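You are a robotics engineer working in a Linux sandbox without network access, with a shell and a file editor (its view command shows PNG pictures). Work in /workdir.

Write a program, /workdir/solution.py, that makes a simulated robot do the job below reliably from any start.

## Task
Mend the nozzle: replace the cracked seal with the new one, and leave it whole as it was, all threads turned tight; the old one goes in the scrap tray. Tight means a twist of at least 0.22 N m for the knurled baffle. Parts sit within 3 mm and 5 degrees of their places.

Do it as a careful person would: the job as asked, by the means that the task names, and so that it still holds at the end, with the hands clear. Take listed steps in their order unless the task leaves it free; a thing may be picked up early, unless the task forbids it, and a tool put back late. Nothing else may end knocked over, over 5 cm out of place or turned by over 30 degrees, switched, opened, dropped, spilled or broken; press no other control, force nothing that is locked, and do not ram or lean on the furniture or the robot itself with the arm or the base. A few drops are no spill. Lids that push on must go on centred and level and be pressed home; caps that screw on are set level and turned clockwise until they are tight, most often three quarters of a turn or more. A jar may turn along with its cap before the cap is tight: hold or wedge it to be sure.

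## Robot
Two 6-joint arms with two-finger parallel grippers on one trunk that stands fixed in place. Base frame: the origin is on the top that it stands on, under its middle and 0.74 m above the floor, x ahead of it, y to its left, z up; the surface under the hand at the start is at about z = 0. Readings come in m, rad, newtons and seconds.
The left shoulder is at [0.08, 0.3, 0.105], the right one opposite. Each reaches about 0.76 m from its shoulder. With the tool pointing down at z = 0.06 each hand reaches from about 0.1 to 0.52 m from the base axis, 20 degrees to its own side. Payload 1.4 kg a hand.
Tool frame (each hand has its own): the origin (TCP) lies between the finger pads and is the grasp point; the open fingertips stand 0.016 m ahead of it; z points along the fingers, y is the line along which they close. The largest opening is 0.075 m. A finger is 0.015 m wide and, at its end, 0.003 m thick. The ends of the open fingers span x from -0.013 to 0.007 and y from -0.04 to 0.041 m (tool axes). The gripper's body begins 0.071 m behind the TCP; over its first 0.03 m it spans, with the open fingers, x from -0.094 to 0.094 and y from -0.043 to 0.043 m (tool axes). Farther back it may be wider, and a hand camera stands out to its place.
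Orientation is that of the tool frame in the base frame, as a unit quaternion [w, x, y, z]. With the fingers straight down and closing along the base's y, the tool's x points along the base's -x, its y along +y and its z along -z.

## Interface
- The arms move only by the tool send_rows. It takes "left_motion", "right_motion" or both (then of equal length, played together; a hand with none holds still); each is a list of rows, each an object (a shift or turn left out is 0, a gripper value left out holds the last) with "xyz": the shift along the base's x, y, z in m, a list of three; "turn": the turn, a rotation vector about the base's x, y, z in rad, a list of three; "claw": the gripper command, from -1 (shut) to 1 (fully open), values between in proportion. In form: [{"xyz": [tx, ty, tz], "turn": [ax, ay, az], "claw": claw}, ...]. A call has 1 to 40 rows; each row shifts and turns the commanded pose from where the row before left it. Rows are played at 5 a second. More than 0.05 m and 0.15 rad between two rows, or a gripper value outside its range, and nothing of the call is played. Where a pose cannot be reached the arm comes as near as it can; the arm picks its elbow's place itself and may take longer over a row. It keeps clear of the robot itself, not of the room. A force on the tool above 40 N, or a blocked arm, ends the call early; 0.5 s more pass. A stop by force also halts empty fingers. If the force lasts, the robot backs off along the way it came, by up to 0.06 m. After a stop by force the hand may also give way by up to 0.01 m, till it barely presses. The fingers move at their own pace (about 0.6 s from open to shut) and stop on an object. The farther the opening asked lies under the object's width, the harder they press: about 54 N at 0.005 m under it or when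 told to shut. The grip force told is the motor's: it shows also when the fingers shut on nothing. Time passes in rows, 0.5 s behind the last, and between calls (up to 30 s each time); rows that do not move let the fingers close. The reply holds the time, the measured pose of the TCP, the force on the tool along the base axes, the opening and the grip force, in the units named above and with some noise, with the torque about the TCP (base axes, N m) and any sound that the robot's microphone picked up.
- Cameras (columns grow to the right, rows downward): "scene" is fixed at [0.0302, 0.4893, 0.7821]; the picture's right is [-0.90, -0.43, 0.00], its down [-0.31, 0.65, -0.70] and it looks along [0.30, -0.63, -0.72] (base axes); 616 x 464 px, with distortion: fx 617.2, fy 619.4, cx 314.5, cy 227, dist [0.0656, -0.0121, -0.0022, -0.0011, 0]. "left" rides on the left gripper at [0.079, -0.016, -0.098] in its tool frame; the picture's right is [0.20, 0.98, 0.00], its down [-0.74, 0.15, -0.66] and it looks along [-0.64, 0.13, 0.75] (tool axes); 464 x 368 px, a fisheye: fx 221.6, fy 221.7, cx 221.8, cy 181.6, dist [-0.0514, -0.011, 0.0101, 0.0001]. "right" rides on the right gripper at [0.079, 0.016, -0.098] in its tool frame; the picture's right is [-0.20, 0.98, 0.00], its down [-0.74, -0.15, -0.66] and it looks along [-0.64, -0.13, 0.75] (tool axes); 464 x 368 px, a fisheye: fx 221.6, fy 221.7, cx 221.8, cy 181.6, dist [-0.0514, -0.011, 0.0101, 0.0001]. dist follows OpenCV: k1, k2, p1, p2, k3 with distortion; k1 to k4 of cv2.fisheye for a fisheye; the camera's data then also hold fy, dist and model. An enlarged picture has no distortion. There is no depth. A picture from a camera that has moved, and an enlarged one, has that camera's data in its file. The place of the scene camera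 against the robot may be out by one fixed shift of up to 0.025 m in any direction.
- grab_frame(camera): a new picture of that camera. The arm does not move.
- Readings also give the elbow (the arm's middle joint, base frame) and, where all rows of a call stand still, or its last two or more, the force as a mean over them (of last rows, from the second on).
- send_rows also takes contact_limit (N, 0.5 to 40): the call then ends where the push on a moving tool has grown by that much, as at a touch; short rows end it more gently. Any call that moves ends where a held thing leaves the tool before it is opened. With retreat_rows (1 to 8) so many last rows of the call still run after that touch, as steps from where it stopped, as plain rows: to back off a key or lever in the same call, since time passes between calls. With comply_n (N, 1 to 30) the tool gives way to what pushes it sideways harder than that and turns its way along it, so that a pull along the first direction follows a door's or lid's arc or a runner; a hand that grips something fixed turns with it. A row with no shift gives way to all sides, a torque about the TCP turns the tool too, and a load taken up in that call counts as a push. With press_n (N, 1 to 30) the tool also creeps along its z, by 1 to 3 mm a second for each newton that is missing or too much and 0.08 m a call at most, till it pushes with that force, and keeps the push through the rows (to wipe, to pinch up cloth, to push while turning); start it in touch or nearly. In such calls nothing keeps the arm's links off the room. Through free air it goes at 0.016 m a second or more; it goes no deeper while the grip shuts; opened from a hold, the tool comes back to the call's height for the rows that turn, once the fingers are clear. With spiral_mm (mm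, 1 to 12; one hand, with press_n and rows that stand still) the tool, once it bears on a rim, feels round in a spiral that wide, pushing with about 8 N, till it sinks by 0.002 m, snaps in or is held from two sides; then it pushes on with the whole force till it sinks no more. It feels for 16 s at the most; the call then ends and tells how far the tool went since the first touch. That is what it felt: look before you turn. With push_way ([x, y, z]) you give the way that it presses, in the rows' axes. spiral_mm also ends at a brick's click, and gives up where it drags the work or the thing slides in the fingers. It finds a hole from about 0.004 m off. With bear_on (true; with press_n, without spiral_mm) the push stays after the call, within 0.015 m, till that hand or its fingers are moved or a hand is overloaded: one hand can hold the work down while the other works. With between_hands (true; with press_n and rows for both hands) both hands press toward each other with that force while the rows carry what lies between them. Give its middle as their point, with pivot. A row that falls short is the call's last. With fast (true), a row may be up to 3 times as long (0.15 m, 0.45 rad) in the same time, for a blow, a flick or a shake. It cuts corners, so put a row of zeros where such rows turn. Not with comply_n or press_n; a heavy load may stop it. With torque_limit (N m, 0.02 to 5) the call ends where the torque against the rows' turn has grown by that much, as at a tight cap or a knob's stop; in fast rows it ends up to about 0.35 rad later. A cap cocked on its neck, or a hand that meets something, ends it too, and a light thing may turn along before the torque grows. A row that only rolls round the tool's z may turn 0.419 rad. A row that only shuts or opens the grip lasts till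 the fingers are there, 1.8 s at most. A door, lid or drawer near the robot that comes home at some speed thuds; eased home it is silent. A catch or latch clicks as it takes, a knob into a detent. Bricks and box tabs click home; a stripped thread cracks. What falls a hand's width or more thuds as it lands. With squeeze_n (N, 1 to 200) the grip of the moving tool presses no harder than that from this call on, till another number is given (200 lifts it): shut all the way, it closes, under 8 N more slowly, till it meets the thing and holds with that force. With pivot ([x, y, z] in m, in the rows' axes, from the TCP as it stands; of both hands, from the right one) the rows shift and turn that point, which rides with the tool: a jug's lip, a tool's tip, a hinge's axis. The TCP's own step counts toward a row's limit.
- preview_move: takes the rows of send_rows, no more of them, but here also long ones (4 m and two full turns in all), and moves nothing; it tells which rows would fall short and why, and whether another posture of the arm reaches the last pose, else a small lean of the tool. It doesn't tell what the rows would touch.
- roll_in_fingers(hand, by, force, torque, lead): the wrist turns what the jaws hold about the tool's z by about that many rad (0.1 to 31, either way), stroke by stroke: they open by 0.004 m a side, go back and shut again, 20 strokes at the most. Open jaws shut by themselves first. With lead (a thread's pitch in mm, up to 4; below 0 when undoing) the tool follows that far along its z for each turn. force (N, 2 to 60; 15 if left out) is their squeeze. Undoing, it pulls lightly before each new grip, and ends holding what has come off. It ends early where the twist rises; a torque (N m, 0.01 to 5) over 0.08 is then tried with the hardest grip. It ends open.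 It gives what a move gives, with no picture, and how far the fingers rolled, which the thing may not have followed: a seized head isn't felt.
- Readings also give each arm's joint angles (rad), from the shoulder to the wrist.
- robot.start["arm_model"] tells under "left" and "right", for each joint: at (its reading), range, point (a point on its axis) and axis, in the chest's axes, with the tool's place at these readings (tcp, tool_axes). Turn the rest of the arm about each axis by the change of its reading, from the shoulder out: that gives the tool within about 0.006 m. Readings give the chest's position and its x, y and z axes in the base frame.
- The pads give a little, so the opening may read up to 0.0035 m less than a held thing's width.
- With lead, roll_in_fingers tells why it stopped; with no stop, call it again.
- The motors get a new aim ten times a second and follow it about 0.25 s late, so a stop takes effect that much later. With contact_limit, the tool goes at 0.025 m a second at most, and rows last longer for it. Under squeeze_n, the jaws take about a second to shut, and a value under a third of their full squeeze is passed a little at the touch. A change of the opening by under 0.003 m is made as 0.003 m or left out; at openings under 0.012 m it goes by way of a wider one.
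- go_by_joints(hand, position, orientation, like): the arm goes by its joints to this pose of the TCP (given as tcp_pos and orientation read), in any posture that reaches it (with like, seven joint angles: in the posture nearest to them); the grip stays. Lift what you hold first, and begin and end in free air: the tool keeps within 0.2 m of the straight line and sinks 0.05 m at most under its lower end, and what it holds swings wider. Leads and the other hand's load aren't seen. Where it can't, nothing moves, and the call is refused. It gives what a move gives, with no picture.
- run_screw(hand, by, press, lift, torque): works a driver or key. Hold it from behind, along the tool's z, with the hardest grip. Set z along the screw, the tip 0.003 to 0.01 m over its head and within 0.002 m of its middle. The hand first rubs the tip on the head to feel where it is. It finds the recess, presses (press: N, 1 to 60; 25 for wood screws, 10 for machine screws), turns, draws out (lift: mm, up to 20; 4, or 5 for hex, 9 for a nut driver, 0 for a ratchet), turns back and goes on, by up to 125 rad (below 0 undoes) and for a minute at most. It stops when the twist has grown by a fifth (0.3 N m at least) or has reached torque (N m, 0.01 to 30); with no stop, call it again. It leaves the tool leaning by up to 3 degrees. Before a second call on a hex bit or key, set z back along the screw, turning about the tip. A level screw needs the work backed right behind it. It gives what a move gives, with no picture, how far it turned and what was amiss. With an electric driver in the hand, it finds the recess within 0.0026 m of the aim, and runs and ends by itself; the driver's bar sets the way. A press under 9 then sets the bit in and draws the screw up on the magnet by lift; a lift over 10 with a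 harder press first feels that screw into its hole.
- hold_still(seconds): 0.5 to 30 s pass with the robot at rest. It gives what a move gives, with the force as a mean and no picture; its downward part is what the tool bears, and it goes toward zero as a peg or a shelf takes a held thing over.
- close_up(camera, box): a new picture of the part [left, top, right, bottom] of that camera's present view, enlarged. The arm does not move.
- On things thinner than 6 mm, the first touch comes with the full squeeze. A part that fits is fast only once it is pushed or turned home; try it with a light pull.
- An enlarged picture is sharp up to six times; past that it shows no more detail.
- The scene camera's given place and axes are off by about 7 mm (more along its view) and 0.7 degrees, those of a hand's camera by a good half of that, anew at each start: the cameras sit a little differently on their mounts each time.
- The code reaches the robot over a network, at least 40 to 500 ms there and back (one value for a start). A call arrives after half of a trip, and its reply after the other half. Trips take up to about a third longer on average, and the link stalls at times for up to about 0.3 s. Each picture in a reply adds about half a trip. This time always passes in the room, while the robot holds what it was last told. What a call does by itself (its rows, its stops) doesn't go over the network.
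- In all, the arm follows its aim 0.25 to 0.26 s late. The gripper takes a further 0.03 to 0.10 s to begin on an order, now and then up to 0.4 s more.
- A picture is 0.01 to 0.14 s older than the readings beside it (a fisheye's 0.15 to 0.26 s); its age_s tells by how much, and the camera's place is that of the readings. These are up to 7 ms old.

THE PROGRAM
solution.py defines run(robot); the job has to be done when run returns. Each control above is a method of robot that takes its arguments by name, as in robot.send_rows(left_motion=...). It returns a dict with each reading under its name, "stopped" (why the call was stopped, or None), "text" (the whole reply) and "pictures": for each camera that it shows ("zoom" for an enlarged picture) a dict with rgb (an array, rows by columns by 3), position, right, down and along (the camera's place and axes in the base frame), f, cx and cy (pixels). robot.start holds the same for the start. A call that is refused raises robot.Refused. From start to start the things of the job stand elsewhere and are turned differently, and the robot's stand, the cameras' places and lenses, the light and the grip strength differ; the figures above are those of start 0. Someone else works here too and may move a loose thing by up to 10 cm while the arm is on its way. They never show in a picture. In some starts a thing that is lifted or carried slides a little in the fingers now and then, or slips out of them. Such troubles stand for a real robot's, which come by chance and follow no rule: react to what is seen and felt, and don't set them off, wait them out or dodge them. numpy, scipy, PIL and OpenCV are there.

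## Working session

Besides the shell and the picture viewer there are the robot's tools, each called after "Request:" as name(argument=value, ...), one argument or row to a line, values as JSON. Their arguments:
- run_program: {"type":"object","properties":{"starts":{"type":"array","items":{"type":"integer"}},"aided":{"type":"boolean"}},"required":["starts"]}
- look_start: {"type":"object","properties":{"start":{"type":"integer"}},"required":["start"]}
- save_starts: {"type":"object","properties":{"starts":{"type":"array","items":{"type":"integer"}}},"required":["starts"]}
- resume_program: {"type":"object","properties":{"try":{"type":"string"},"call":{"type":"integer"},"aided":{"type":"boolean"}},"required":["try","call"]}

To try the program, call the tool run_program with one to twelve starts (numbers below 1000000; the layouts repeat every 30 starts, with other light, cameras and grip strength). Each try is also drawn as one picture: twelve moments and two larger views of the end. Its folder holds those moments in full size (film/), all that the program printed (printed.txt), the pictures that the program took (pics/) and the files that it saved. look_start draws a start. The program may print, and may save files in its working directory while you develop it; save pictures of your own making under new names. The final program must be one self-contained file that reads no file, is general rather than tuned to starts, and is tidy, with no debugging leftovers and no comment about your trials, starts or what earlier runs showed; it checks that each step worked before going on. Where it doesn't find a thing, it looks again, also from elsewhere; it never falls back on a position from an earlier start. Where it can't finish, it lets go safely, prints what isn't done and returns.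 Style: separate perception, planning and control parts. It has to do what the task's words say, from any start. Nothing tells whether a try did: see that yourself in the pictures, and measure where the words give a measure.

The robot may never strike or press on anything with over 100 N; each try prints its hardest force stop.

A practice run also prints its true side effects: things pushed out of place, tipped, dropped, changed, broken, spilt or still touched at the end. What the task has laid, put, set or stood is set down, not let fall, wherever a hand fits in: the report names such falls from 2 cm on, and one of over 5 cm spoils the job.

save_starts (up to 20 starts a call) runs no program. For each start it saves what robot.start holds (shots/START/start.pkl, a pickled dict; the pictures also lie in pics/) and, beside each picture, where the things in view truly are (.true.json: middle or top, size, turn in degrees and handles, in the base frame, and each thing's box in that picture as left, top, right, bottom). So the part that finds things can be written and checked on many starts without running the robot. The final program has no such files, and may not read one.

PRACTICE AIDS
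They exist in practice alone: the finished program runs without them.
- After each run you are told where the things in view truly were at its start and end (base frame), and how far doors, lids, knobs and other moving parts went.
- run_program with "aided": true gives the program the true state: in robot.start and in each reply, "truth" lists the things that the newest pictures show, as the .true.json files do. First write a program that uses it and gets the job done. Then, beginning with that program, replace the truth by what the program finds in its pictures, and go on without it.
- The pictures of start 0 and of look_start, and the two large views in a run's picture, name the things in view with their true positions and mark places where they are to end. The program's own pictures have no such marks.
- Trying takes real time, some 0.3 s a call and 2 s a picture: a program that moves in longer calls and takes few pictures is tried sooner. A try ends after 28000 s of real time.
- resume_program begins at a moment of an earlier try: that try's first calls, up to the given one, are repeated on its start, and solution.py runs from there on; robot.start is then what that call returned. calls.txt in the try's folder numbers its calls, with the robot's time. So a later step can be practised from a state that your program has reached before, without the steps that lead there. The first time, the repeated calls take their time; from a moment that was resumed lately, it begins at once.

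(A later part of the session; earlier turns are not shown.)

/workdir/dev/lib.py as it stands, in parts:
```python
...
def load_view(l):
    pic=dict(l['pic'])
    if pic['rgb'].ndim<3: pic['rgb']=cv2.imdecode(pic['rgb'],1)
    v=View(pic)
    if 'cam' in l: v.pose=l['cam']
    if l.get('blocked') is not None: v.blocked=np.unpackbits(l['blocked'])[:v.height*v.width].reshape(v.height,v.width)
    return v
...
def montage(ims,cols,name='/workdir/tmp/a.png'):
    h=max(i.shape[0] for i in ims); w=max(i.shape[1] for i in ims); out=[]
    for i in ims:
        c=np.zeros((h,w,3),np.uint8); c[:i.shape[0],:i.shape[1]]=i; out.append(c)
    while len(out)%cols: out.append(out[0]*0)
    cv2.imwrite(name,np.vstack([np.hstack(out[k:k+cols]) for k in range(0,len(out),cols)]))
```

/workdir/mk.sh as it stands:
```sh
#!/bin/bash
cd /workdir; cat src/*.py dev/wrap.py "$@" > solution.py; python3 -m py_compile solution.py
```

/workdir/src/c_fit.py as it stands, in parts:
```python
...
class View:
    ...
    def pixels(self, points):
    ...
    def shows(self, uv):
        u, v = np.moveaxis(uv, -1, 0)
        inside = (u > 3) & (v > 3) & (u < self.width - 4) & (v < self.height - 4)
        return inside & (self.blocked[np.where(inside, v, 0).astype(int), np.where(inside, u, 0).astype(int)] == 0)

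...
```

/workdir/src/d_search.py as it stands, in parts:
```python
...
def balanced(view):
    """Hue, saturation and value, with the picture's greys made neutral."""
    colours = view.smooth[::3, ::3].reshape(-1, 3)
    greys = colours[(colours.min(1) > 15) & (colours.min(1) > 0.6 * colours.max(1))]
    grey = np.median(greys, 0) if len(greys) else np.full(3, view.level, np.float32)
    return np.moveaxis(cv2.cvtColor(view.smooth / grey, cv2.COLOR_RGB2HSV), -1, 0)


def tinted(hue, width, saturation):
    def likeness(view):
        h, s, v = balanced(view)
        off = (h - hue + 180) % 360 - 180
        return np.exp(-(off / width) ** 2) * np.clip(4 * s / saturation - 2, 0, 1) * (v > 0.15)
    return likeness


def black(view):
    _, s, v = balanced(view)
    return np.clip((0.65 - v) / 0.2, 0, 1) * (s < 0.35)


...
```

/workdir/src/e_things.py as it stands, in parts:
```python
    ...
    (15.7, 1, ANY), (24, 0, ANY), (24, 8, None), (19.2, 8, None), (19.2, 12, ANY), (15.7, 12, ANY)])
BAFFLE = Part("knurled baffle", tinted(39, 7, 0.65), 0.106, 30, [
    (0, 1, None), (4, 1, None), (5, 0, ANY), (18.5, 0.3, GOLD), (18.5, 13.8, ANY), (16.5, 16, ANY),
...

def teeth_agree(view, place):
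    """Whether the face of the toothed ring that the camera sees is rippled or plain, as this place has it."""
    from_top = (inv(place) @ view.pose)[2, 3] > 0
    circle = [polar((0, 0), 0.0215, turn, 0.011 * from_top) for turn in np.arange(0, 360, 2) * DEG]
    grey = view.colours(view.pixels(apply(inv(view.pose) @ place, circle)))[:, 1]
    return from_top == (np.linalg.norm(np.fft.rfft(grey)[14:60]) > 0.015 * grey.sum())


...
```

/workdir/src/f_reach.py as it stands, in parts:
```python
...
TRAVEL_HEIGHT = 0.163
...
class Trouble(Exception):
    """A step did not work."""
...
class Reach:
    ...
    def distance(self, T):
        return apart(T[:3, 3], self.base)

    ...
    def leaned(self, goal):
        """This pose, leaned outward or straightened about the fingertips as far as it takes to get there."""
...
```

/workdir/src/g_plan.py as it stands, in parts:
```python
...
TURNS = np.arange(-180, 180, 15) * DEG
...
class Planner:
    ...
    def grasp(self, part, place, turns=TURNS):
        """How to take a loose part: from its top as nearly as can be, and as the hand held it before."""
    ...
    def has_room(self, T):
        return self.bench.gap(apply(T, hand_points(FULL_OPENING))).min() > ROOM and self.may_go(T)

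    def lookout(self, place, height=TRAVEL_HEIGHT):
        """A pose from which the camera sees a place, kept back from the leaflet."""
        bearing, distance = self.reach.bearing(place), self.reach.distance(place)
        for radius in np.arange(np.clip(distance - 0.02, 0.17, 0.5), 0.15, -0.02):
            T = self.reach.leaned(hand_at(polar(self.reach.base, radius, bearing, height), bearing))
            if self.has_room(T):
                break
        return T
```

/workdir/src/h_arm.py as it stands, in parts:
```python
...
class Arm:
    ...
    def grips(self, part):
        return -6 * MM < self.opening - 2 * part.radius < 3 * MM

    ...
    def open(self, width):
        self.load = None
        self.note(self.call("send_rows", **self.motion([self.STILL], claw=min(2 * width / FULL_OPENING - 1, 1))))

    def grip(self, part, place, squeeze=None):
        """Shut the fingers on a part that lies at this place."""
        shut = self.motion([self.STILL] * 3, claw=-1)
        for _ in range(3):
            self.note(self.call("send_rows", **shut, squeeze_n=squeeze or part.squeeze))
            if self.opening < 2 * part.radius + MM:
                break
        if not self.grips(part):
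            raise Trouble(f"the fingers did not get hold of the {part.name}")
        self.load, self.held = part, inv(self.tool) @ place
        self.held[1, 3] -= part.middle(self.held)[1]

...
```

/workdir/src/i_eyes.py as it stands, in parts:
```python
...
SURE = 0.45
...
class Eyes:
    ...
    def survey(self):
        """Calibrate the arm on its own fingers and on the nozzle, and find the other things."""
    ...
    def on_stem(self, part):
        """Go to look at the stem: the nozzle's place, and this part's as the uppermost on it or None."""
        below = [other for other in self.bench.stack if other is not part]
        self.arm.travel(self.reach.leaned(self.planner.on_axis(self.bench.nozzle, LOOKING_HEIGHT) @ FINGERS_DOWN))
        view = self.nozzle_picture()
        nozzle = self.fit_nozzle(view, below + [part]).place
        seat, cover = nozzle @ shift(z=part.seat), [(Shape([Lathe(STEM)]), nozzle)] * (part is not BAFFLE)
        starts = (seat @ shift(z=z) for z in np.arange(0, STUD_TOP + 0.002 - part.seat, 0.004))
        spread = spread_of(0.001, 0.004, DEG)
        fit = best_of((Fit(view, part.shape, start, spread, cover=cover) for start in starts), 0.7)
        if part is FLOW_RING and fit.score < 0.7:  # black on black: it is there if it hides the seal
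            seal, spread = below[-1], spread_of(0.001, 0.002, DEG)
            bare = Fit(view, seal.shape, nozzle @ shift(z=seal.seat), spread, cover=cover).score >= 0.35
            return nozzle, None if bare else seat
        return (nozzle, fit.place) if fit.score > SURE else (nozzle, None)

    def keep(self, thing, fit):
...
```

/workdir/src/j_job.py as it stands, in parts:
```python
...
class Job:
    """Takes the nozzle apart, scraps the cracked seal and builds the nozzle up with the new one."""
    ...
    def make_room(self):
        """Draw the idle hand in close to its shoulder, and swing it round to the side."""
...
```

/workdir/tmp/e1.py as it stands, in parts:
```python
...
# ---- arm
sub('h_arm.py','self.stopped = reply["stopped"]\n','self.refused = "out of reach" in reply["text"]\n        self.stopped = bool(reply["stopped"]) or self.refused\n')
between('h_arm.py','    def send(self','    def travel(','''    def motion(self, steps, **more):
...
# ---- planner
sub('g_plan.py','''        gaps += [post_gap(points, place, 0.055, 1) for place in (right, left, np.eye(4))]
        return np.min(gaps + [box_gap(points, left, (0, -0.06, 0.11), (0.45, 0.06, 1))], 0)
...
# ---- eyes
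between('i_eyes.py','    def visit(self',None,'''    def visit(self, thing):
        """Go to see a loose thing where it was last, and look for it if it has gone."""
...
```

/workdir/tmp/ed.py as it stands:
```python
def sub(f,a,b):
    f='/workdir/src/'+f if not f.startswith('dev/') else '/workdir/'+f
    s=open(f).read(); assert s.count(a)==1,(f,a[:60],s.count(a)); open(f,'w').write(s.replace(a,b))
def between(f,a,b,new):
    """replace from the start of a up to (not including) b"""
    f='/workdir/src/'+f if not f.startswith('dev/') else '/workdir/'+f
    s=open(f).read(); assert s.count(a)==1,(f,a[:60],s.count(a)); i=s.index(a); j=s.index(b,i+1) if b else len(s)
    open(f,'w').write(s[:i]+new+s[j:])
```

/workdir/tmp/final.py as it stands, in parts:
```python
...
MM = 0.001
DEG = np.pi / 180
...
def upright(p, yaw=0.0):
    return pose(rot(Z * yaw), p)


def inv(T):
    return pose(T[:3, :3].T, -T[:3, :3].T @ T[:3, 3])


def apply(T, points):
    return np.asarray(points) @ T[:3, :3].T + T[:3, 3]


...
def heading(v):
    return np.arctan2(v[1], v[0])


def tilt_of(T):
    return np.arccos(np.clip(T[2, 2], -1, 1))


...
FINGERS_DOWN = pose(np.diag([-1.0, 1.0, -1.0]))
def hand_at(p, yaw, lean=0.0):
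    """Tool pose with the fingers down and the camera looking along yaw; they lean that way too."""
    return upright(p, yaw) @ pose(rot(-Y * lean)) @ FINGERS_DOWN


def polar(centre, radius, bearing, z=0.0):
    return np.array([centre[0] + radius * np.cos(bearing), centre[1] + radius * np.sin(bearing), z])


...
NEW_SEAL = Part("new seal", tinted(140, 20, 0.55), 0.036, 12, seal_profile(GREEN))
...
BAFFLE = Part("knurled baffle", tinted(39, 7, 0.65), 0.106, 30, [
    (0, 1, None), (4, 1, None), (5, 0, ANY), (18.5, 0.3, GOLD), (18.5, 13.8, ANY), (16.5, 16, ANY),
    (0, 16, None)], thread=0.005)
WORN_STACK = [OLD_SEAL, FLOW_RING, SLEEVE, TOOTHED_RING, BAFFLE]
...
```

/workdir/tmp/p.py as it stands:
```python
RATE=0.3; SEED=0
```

```bash
cd /workdir && awk '/>>>>/{f=1} f' runs/036_start120/dev.txt | cut -c1-170 | head -30; awk '/>>>>/{f=1} f' runs/036_start115/dev.txt | cut -c1-170 | head -24; cat dev/mix.py; cat dev/lib.py | head -40
```

```text
[ 79  196.1] >>>> dropped ('knurled baffle', 'take off the knurled baffle')
[ 80  200.5] !! set_down the knurled baffle is not between the fingers gap 0.0
[ 80  200.5] == get_clear knurled baffle
[ 82  203.2] == put_aside knurled baffle
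[ 85  208.4]    fit #17 nozzle 0.53 [282.1 -63.3   0.1] tilt[-0.2 -0.3] yaw -90 T0 
[ 85  208.4]    fit #17 knurled baffle 0.16 [282.8 -63.3 100.4] tilt[0.5 0.2] yaw -90 T1 true[ 81. -46.   0.] yaw 99.0 tilt 180
[ 86  208.4]    fit #18 knurled baffle 0.53 [273.3 -57.6  92.8] tilt[  0.1 -16. ] yaw -90 T16 true[ 81. -46.   0.] yaw 99.0 tilt 180
[ 87  208.4] == find knurled baffle
[111  266.4] !! find the knurled baffle was not found gap 0.0549
[111  266.4] == get_clear knurled baffle
[113  269.2] == put_aside knurled baffle
[116  277.7]    fit #29 nozzle 0.52 [282.4 -63.9  -0.3] tilt[-0.2 -0.1] yaw -90 T0 
[116  277.7]    fit #29 knurled baffle 0.17 [283.1 -63.6  99.7] tilt[0.7 0.5] yaw -90 T1 true[ 81. -46.   0.] yaw 99.0 tilt 180
[117  277.7]    fit #30 knurled baffle 0.49 [273.6 -57.7  93. ] tilt[ -0.8 -15.8] yaw -90 T16 true[ 81. -46.   0.] yaw 99.0 tilt 180
[118  277.7] == find knurled baffle
[142  335.5] !! find the knurled baffle was not found gap 0.0549
[142  335.5] == get_clear knurled baffle
[144  338.3] == put_aside knurled baffle
[147  346.8]    fit #41 nozzle 0.53 [282.3 -63.7  -0.4] tilt[-0.2 -0.1] yaw -90 T0 
[147  346.8]    fit #41 knurled baffle 0.17 [283.1 -63.7  99.2] tilt[0.7 0.7] yaw -90 T1 true[ 81. -46.   0.] yaw 99.0 tilt 180
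[148  346.8]    fit #42 knurled baffle 0.48 [279.9 -65.6 109.1] tilt[ 12.5 -30.4] yaw -88 T145 true[ 81. -46.   0.] yaw 99.0 tilt 180
[149  346.8] == find knurled baffle
[173  404.1] !! find the knurled baffle was not found gap 0.0549
[173  404.1] == get_clear knurled baffle
[175  406.9] == put_aside knurled baffle
[178  415.5]    fit #53 nozzle 0.52 [282.4 -64.   -0.4] tilt[-0.1 -0.2] yaw -90 T0 
[178  415.5]    fit #53 knurled baffle 0.15 [282.6 -63.7 101.8] tilt[ 0. -0.] yaw -90 T0 true[ 81. -46.   0.] yaw 99.0 tilt 180
[179  415.5]    fit #54 knurled baffle 0.45 [276.7 -63.7  93.1] tilt[-11.1 -13.4] yaw -135 T18 true[ 81. -46.   0.] yaw 99.0 tilt 180
[180  415.5] == find knurled baffle
[204  473.4] !! find the knurled baffle was not found gap 0.0549
[ 83  196.4] >>>> dropped ('knurled baffle', 'take off the knurled baffle')
[ 84  200.9] !! set_down the knurled baffle is not between the fingers gap 0.0
[ 84  200.9] == get_clear knurled baffle
[ 86  203.1] == put_aside knurled baffle
[ 89  208.4]    fit #19 nozzle 0.57 [ 317.8 -128.1   -0.3] tilt[-0.1 -0.1] yaw -46 T0 
[ 89  208.4]    fit #19 knurled baffle 0.17 [ 318.6 -127.8   99. ] tilt[0.9 0.3] yaw -46 T1 true[ 101. -333.   -5.] yaw 80.0 tilt 90
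[ 90  208.4]    fit #20 knurled baffle 0.54 [ 316.1 -127.8  107.9] tilt[-18.  22.] yaw -45 T150 true[ 101. -333.   -5.] yaw 80.0 tilt 90
[ 91  208.4] == find knurled baffle
[115  261.0] !! find the knurled baffle was not found gap 0.0554
[115  261.0] == get_clear knurled baffle
[117  263.4] == put_aside knurled baffle
[120  270.6]    fit #31 nozzle 0.57 [ 317.6 -127.2   -0.6] tilt[-0.1 -0. ] yaw -46 T0 
[120  270.6]    fit #31 knurled baffle 0.17 [ 318.3 -126.8   98.4] tilt[0.7 0.4] yaw -46 T1 true[ 101. -333.   -5.] yaw 80.0 tilt 90
[121  270.6]    fit #32 knurled baffle 0.56 [ 314.2 -131.1   94.1] tilt[4.9 5.3] yaw 0 T7 true[ 101. -333.   -5.] yaw 80.0 tilt 90
[122  270.6] == find knurled baffle
[146  324.3] !! find the knurled baffle was not found gap 0.0554
[146  324.3] == get_clear knurled baffle
[148  326.6] == put_aside knurled baffle
[151  333.8]    fit #43 nozzle 0.57 [ 317.4 -127.3   -0.6] tilt[-0.1  0. ] yaw -46 T0 
[151  333.8]    fit #43 knurled baffle 0.17 [ 317.9 -127.1   98.8] tilt[1.1 0.5] yaw -46 T1 true[ 101. -333.   -5.] yaw 80.0 tilt 90
[152  333.8]    fit #44 knurled baffle 0.56 [ 315.5 -129.2  109.3] tilt[  5. -27.] yaw 90 T151 true[ 101. -333.   -5.] yaw 80.0 tilt 90
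[153  333.8] == find knurled baffle
[177  384.3] !! find the knurled baffle was not found gap 0.0554
[177  384.3] == get_clear knurled baffle
# usage: mix.py cols run:idx ...
exec(open('/workdir/dev/lib.py').read())
import functools
@functools.cache
def log(r): return pickle.load(open(glob.glob(f'/workdir/runs/{r.replace("_","_start")}/log.pkl')[0],'rb'))
ims=[]
for a in sys.argv[2:]:
    r,ii=a.split(':')
    for i in ii.split(','):
        l=log(r)[int(i)]; v=load_view(l); ims.append(overlay(v,l['fits'],f"{r}:{i} "+' '.join(f"{f['name'][:4]} {f['score']:.2f}" for f in l['fits']),s=1.0))
montage(ims,int(sys.argv[1]))
import sys,glob,json,pickle,time,numpy as np,cv2
exec(''.join(open(f).read() for f in sorted(glob.glob('/workdir/src/*.py'))))
np.set_printoptions(precision=3,suppress=True,linewidth=200)
def load_view(l):
    pic=dict(l['pic'])
    if pic['rgb'].ndim<3: pic['rgb']=cv2.imdecode(pic['rgb'],1)
    v=View(pic)
    if 'cam' in l: v.pose=l['cam']
    if l.get('blocked') is not None: v.blocked=np.unpackbits(l['blocked'])[:v.height*v.width].reshape(v.height,v.width)
    return v
def overlay(v,fits,text='',s=1.4):
    im=cv2.resize(v.rgb[:,:,::-1],None,fx=s,fy=s,interpolation=cv2.INTER_CUBIC)
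    for f in fits:
        uv,sh,su=(f.uv,f.shown,f.support) if not isinstance(f,dict) else (f['uv'],f['shown'],f['support'])
        for p,a,b in zip(uv,sh,su):
            if a: cv2.circle(im,tuple(int(round(((c+.5)*s-.5)*16)) for c in p),20,(0,255,0) if b>0.3 else (255,0,255),-1,cv2.LINE_AA,4)
    cv2.putText(im,text,(5,20),0,0.6,(255,255,0),2); return im
def montage(ims,cols,name='/workdir/tmp/a.png'):
    h=max(i.shape[0] for i in ims); w=max(i.shape[1] for i in ims); out=[]
    for i in ims:
        c=np.zeros((h,w,3),np.uint8); c[:i.shape[0],:i.shape[1]]=i; out.append(c)
    while len(out)%cols: out.append(out[0]*0)
    cv2.imwrite(name,np.vstack([np.hstack(out[k:k+cols]) for k in range(0,len(out),cols)]))
```

View /workdir/runs/036_start120/film.png

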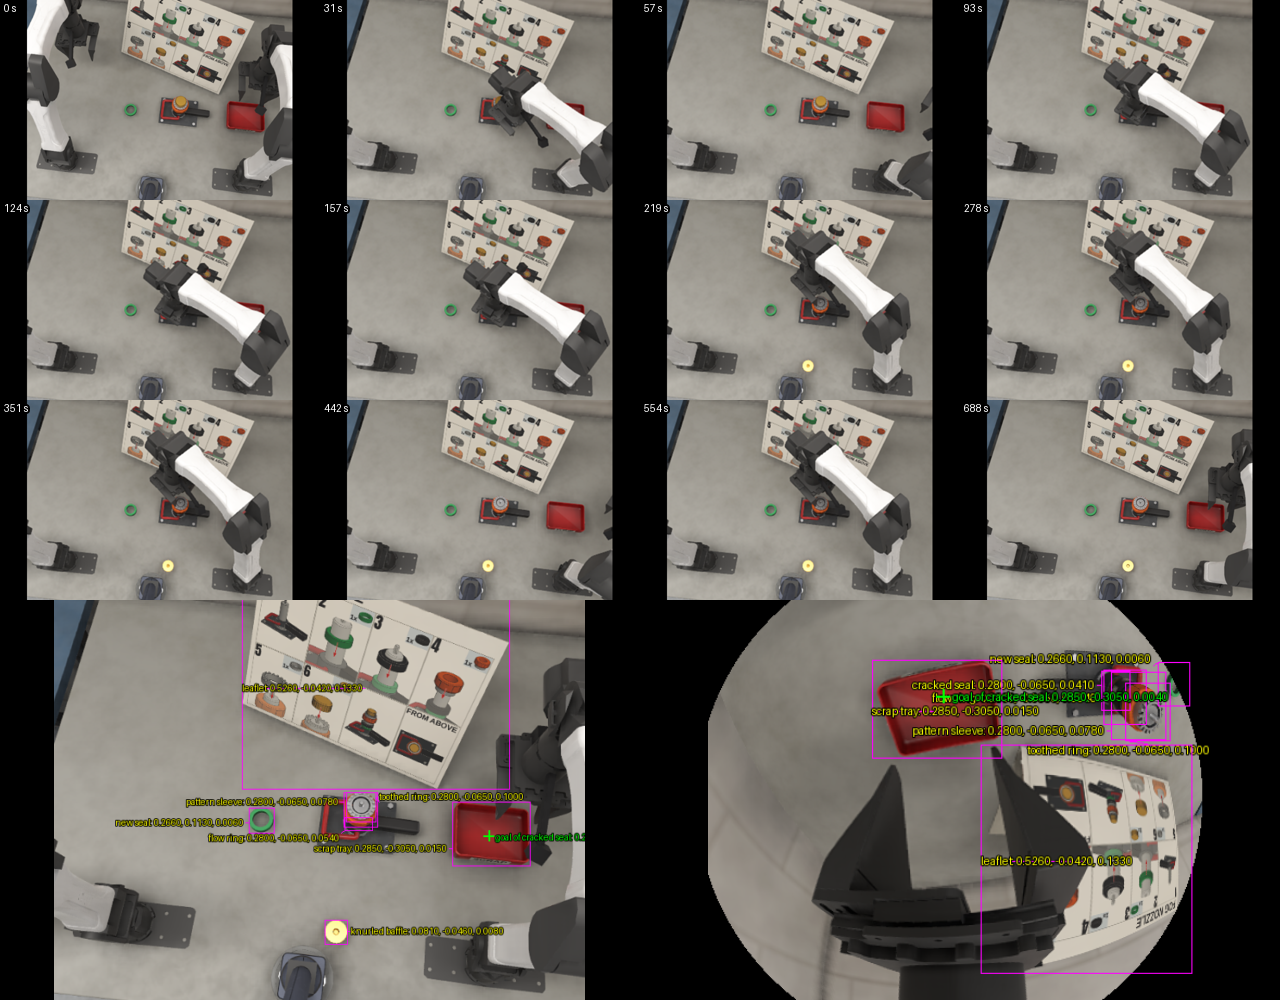

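```bash
cd /workdir && cat > tmp/v.py <<'E'
exec(open('/workdir/dev/lib.py').read())
L=pickle.load(open('/workdir/runs/036_start120/log.pkl','rb'))
ims=[]
for l in L[19:29]:
    v=load_view(l); p=apply(inv(v.pose),[0.081,-0.046,0.012]); uv=v.pixels(p)
    im=v.rgb[:,:,::-1].copy(); cv2.circle(im,tuple(int(x) for x in uv),22,(255,0,255),1)
    if v.shows(uv[None])[0]:
        h,s,val=balanced(v); u,w=uv.astype(int); print(l['n'],uv,h[w,u+3],s[w,u+3],val[w,u+3],BAFFLE.likeness(v)[w-3:w+4,u-3:u+4].mean(),p[2]/np.linalg.norm(p))
    ims.append(im)
montage(ims[:9],3)
E
python3 tmp/v.py
```

```text
21 [289.973  69.9  ] 65.25614 0.22235359 1.9846789 0.091791846 0.8241289600735158
25 [245.989  14.646] 76.23687 0.12535727 1.9148084 0.0 0.7056508788319318
```

View /workdir/tmp/a.png

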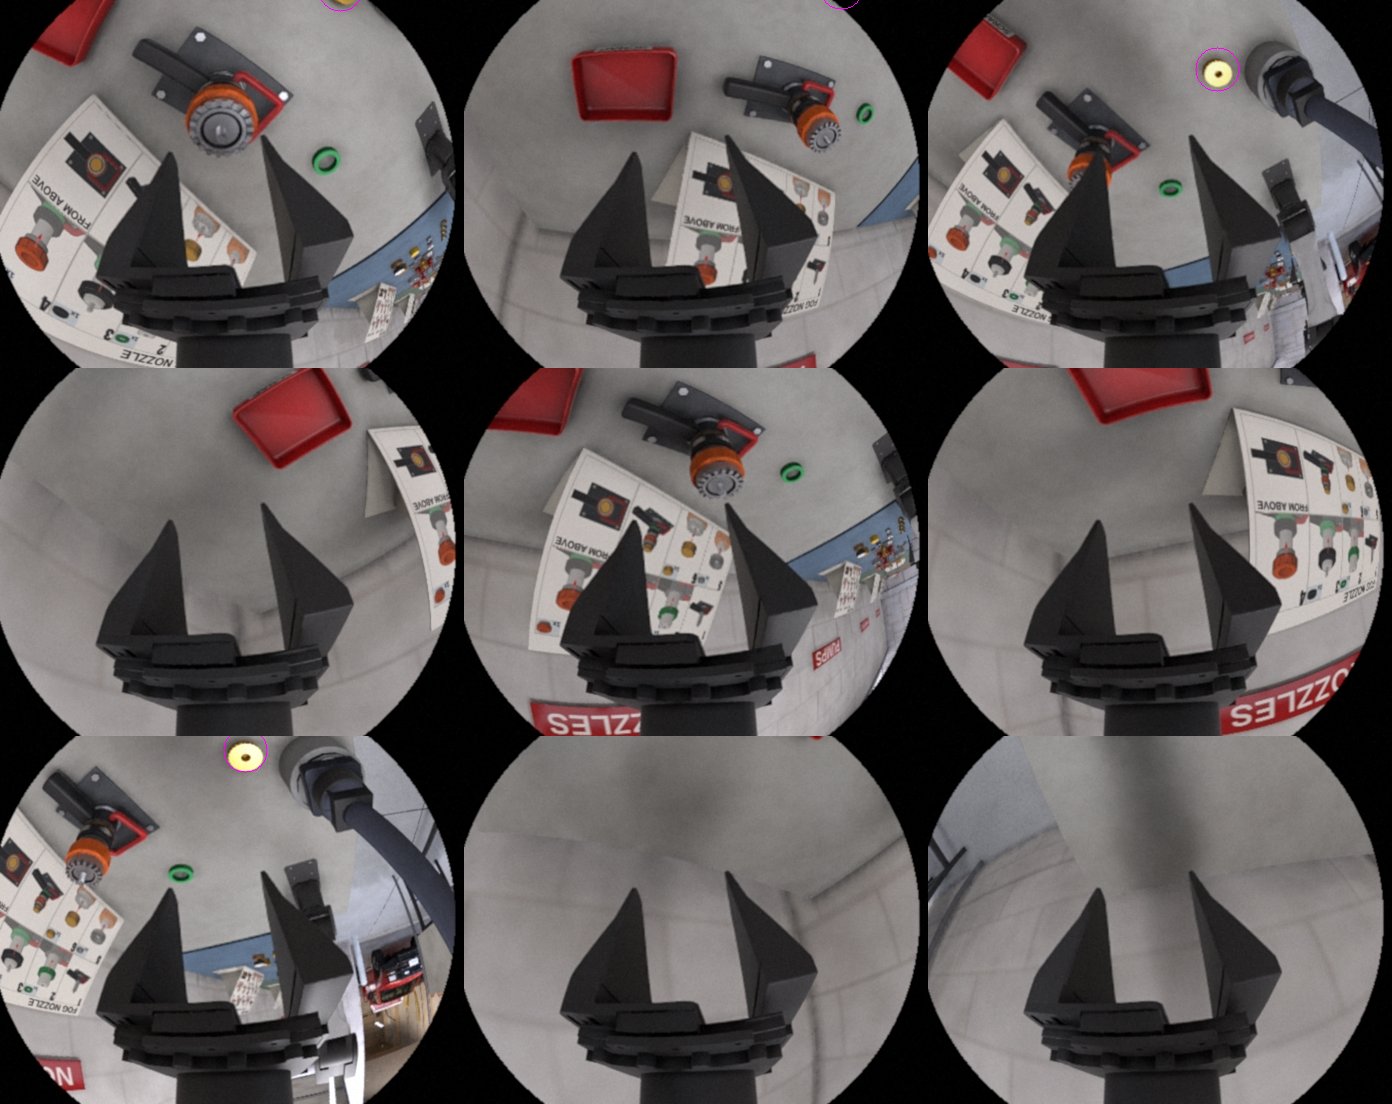

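```bash
cd /workdir && cat > tmp/st.py <<'E'
exec(open('/workdir/dev/lib.py').read())
parts={p.name:p for p in WORN_STACK+[NEW_SEAL]}
def share(v,part,place):
    r=(0.0157+part.radius)/2
    pts=np.array([polar((0,0),r,t,part.height) for t in TURNS])
    eye=(inv(place)@v.pose)[:3,3]
    uv=v.pixels(apply(inv(v.pose)@place,pts)); ok=v.shows(uv)&(pts[:,:2]@eye[:2]>0)
    u,w=uv[ok].round().astype(int).T
    h,s,val=balanced(v)
    return part.likeness(v)[w,u].mean(),np.median(h[w,u]),np.median(s[w,u]),np.median(val[w,u])
rows={}
for d in sorted(glob.glob('/workdir/runs/03[0-6]_*/log.pkl')):
    for l in pickle.load(open(d,'rb')):
        if not l['tag'].startswith('on_stem') and not l['tag'].startswith('nozzle_picture/on_stem'): continue
        if len(l['fits'])<2: continue
        n,f=l['fits'][0],l['fits'][1]; t=l['truth'].get(f['name'])
        if not t: continue
        on=np.hypot(t['centre'][0]-n['place'][0,3],t['centre'][1]-n['place'][1,3])<0.015 and t['tilt']<8
        v=load_view(l); sh=share(v,parts[f['name']],f['place'])
        rows.setdefault((f['name'],on),[]).append((f['score'],*sh,d[14:26],l['n']))
for k in sorted(rows):
    a=np.array([r[:5] for r in rows[k]]); print(k,len(a),'score',np.percentile(a[:,0],[0,5,50,95,100]).round(2),'like',np.percentile(a[:,1],[0,5,50,95,100]).round(2))
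    if k[1]: print('      h',np.percentile(a[:,2],[0,50,100]).round(0),'s',np.percentile(a[:,3],[0,50,100]).round(2),'v',np.percentile(a[:,4],[0,50,100]).round(2),[r[5:] for r in sorted(rows[k])[:2]])
E
python3 tmp/st.py
```

```text
('cracked seal', False) 16 score [0.34 0.34 0.44 0.5  0.5 ] like [0. 0. 0. 0. 0.]
('cracked seal', True) 30 score [0.61 0.63 0.71 0.79 0.82] like [0.91 0.95 0.98 0.99 0.99]
      h [28. 29. 30.] s [0.38 0.39 0.4 ] v [0.76 0.84 0.93] [('033_start43/', 39), ('033_start48/', 30)]
('flow ring', np.False_) 9 score [0.14 0.14 0.19 0.32 0.32] like [0.   0.03 0.17 1.   1.  ]
('flow ring', True) 58 score [0.39 0.4  0.51 0.61 0.63] like [0.63 0.66 0.87 0.96 1.  ]
      h [219. 231. 247.] s [0.03 0.06 0.08] v [0.41 0.46 0.55] [('036_start121', 48), ('036_start121', 26)]
('knurled baffle', np.False_) 19 score [0.13 0.15 0.17 0.22 0.24] like [0. 0. 0. 0. 0.]
('knurled baffle', True) 145 score [0.7  0.74 0.85 0.9  0.91] like [0.71 0.77 0.94 0.98 0.99]
      h [38. 39. 41.] s [0.61 0.65 0.68] v [0.89 1.02 1.26] [('036_start121', 14), ('032_start25/', 14)]
('new seal', np.False_) 4 score [0.21 0.21 0.25 0.36 0.37] like [0. 0. 0. 0. 0.]
('new seal', True) 28 score [0.78 0.8  0.85 0.93 0.94] like [0.98 0.99 0.99 1.   1.  ]
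      h [141. 142. 143.] s [0.52 0.55 0.58] v [0.94 1.04 1.14] [('035_start103', 41), ('031_start11/', 41)]
('pattern sleeve', np.False_) 17 score [0.08 0.08 0.09 0.14 0.19] like [0.   0.   0.   0.13 0.67]
('pattern sleeve', True) 61 score [0.81 0.84 0.94 0.98 1.  ] like [0.64 0.88 0.99 1.   1.  ]
      h [17. 18. 22.] s [0.63 0.74 0.78] v [1.25 1.38 1.59] [('033_start48/', 53), ('033_start45/', 53)]
('toothed ring', np.False_) 7 score [0.22 0.22 0.24 0.34 0.36] like [0.04 0.07 0.14 0.39 0.43]
('toothed ring', True) 60 score [0.56 0.67 0.81 0.86 0.89] like [0.49 0.53 0.68 0.8  0.93]
      h [219. 224. 228.] s [0.07 0.08 0.1 ] v [0.82 1.02 1.16] [('031_start11/', 17), ('031_start11/', 88)]
```

```bash
cd /workdir && python3 - <<'E'
import sys
sys.path.insert(0,'tmp')
from ed import *
sub('d_search.py','''def black(view):''','''def brass(view):
    """Its own tint, or the pale yellow that it burns out to where it mirrors a lamp."""
    h, s, _ = balanced(view)
    return np.maximum(tinted(39, 7, 0.65)(view), (view.smooth[..., 0] > 235) & (abs(h - 62) < 28) & (s > 0.05))


def black(view):''')
sub('e_things.py','tinted(39, 7, 0.65), 0.106','brass, 0.106')
sub('e_things.py','''def teeth_agree(''','''def looks_agree(view, part, place):
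    """Whether the near half of a part's top has the looks of that part."""
    eye = (inv(place) @ view.pose)[:3, 3]
    arc = [polar((0, 0), part.radius - 4 * MM, heading(eye) + turn, part.height) for turn in np.linspace(-1.5, 1.5, 13)]
    uv = view.pixels(apply(inv(view.pose) @ place, arc))
    u, v = uv[view.shows(uv)].round().astype(int).T
    return part.likeness(view)[v, u].sum() > 0.25 * len(arc)


def teeth_agree(''')
sub('i_eyes.py','''        return (nozzle, fit.place) if fit.score > SURE else (nozzle, None)
''','''        there = fit.score > 0.6 or fit.score > SURE and looks_agree(view, part, fit.place)
        return nozzle, fit.place if there else None
''')
sub('h_arm.py','''        if not self.grips(part):
            raise Trouble(f"the fingers did not''','''        if not self.grips(part):
            self.open(part.opening)
            raise Trouble(f"the fingers did not''')
between('g_plan.py','    def lookout(',None,'''    def lookout(self, place):
        """A pose from which the camera sees a place: over it, or where there is no room, back from it or aside."""
        bearing, farthest = self.reach.bearing(place), np.clip(self.reach.distance(place) - 0.02, 0.17, 0.5)
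        ways = itertools.product(np.arange(0, farthest - 0.15, 0.02), (0, 0.2, 0.4, 0.6))
        for back, aside in sorted(ways, key=lambda way: way[0] + 0.3 * way[1]):
            over = polar(self.reach.base, farthest - back, bearing - aside * np.sign(bearing), TRAVEL_HEIGHT)
            T = self.reach.leaned(hand_at(over, bearing))
            if self.has_room(T):
                break
        return T


''')
E
cat > dev/t8.py <<'E'
# which spots near the post can be grasped
def _run(robot):
    job=Job(robot); job.make_room(); job.eyes.survey()
    for y in np.arange(0.15,-0.22,-0.05):
        row=[]
        for x in (0.04,0.06,0.08,0.10,0.12):
            try:
                T=job.planner.grasp(BAFFLE,upright((x,y,0))); row.append(f"{tilt_of(T@FINGERS_DOWN)/DEG:3.0f}")
            except Trouble: row.append('  -')
        T=job.planner.lookout(upright((0.08,y,0)))
        print(f"{y:+.2f}",*row,'look',T[:3,3],job.planner.has_room(T))
E
./mk.sh dev/t8.py; awk 'length>120 {print FILENAME": "FNR": "length}' src/*.py
```

```text
(no output)
```

Request:
run_program(
  starts=[120],
  aided=true,
)

```text
start 120: the program ran to its end; ended at 228 s after 319 calls; force stops 0; side effects: none; picture: runs/037_start120/film.png
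truly, at the start (base frame, m): new seal middle [0.266, 0.113, 0.006], turned -42.0 degrees; flow ring middle [0.28, -0.065, 0.054], turned -90.0 degrees; pattern sleeve middle [0.28, -0.065, 0.078], turned -90.0 degrees; toothed ring middle [0.28, -0.065, 0.1], turned -90.0 degrees; knurled baffle middle [0.28, -0.065, 0.114], turned -90.0 degrees; cracked seal middle [0.28, -0.065, 0.042], turned -90.0 degrees; scrap tray top [0.285, -0.305, 0.004], turned -90.0 degrees; scrap tray middle [0.285, -0.305, 0.015], turned -90.0 degrees; leaflet middle [0.526, -0.042, 0.133], turned -109.0 degrees
truly, at the end (base frame, m): new seal middle [0.266, 0.113, 0.006], turned -42.0 degrees; flow ring middle [0.28, -0.065, 0.054], turned -90.0 degrees; pattern sleeve middle [0.28, -0.065, 0.078], turned -90.0 degrees; toothed ring middle [0.28, -0.065, 0.1], turned -90.0 degrees; knurled baffle middle [0.28, -0.065, 0.114], turned -90.0 degrees; cracked seal middle [0.28, -0.065, 0.042], turned -90.0 degrees; scrap tray top [0.285, -0.305, 0.004], turned -90.0 degrees; leaflet middle [0.526, -0.042, 0.133], turned -109.0 degrees; gauge rest middle [0.325, 0.8, 0.01], turned -90.0 degrees; scrap tray middle [0.285, -0.305, 0.015], turned -90.0 degrees
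+0.15   -   -   5   5   0 look [0.16 0.11 0.16] True
+0.10   -  25  10   5   0 look [0.15 0.07 0.16] True
+0.05   -   -  35  15  10 look [ 0.21 -0.    0.16] True
-0.00   -   -  35  30  15 look [ 0.19 -0.05  0.16] True
-0.05   -  50  35  15  10 look [ 0.17 -0.1   0.16] True
-0.10  50  15  10   5   0 look [ 0.15 -0.14  0.16] True
-0.15   0   0   0   0   0 look [ 0.17 -0.17  0.16] True
-0.20   -   -   -  25  15 look [ 0.18 -0.18  0.16] True
calls 319 pics 13 sim 66 cpu 85
```

```bash
cd /workdir && echo "RATE=0.45; SEED=1" > tmp/p.py && ./mk.sh tmp/p.py dev/t7.py
```

```text
(no output)
```

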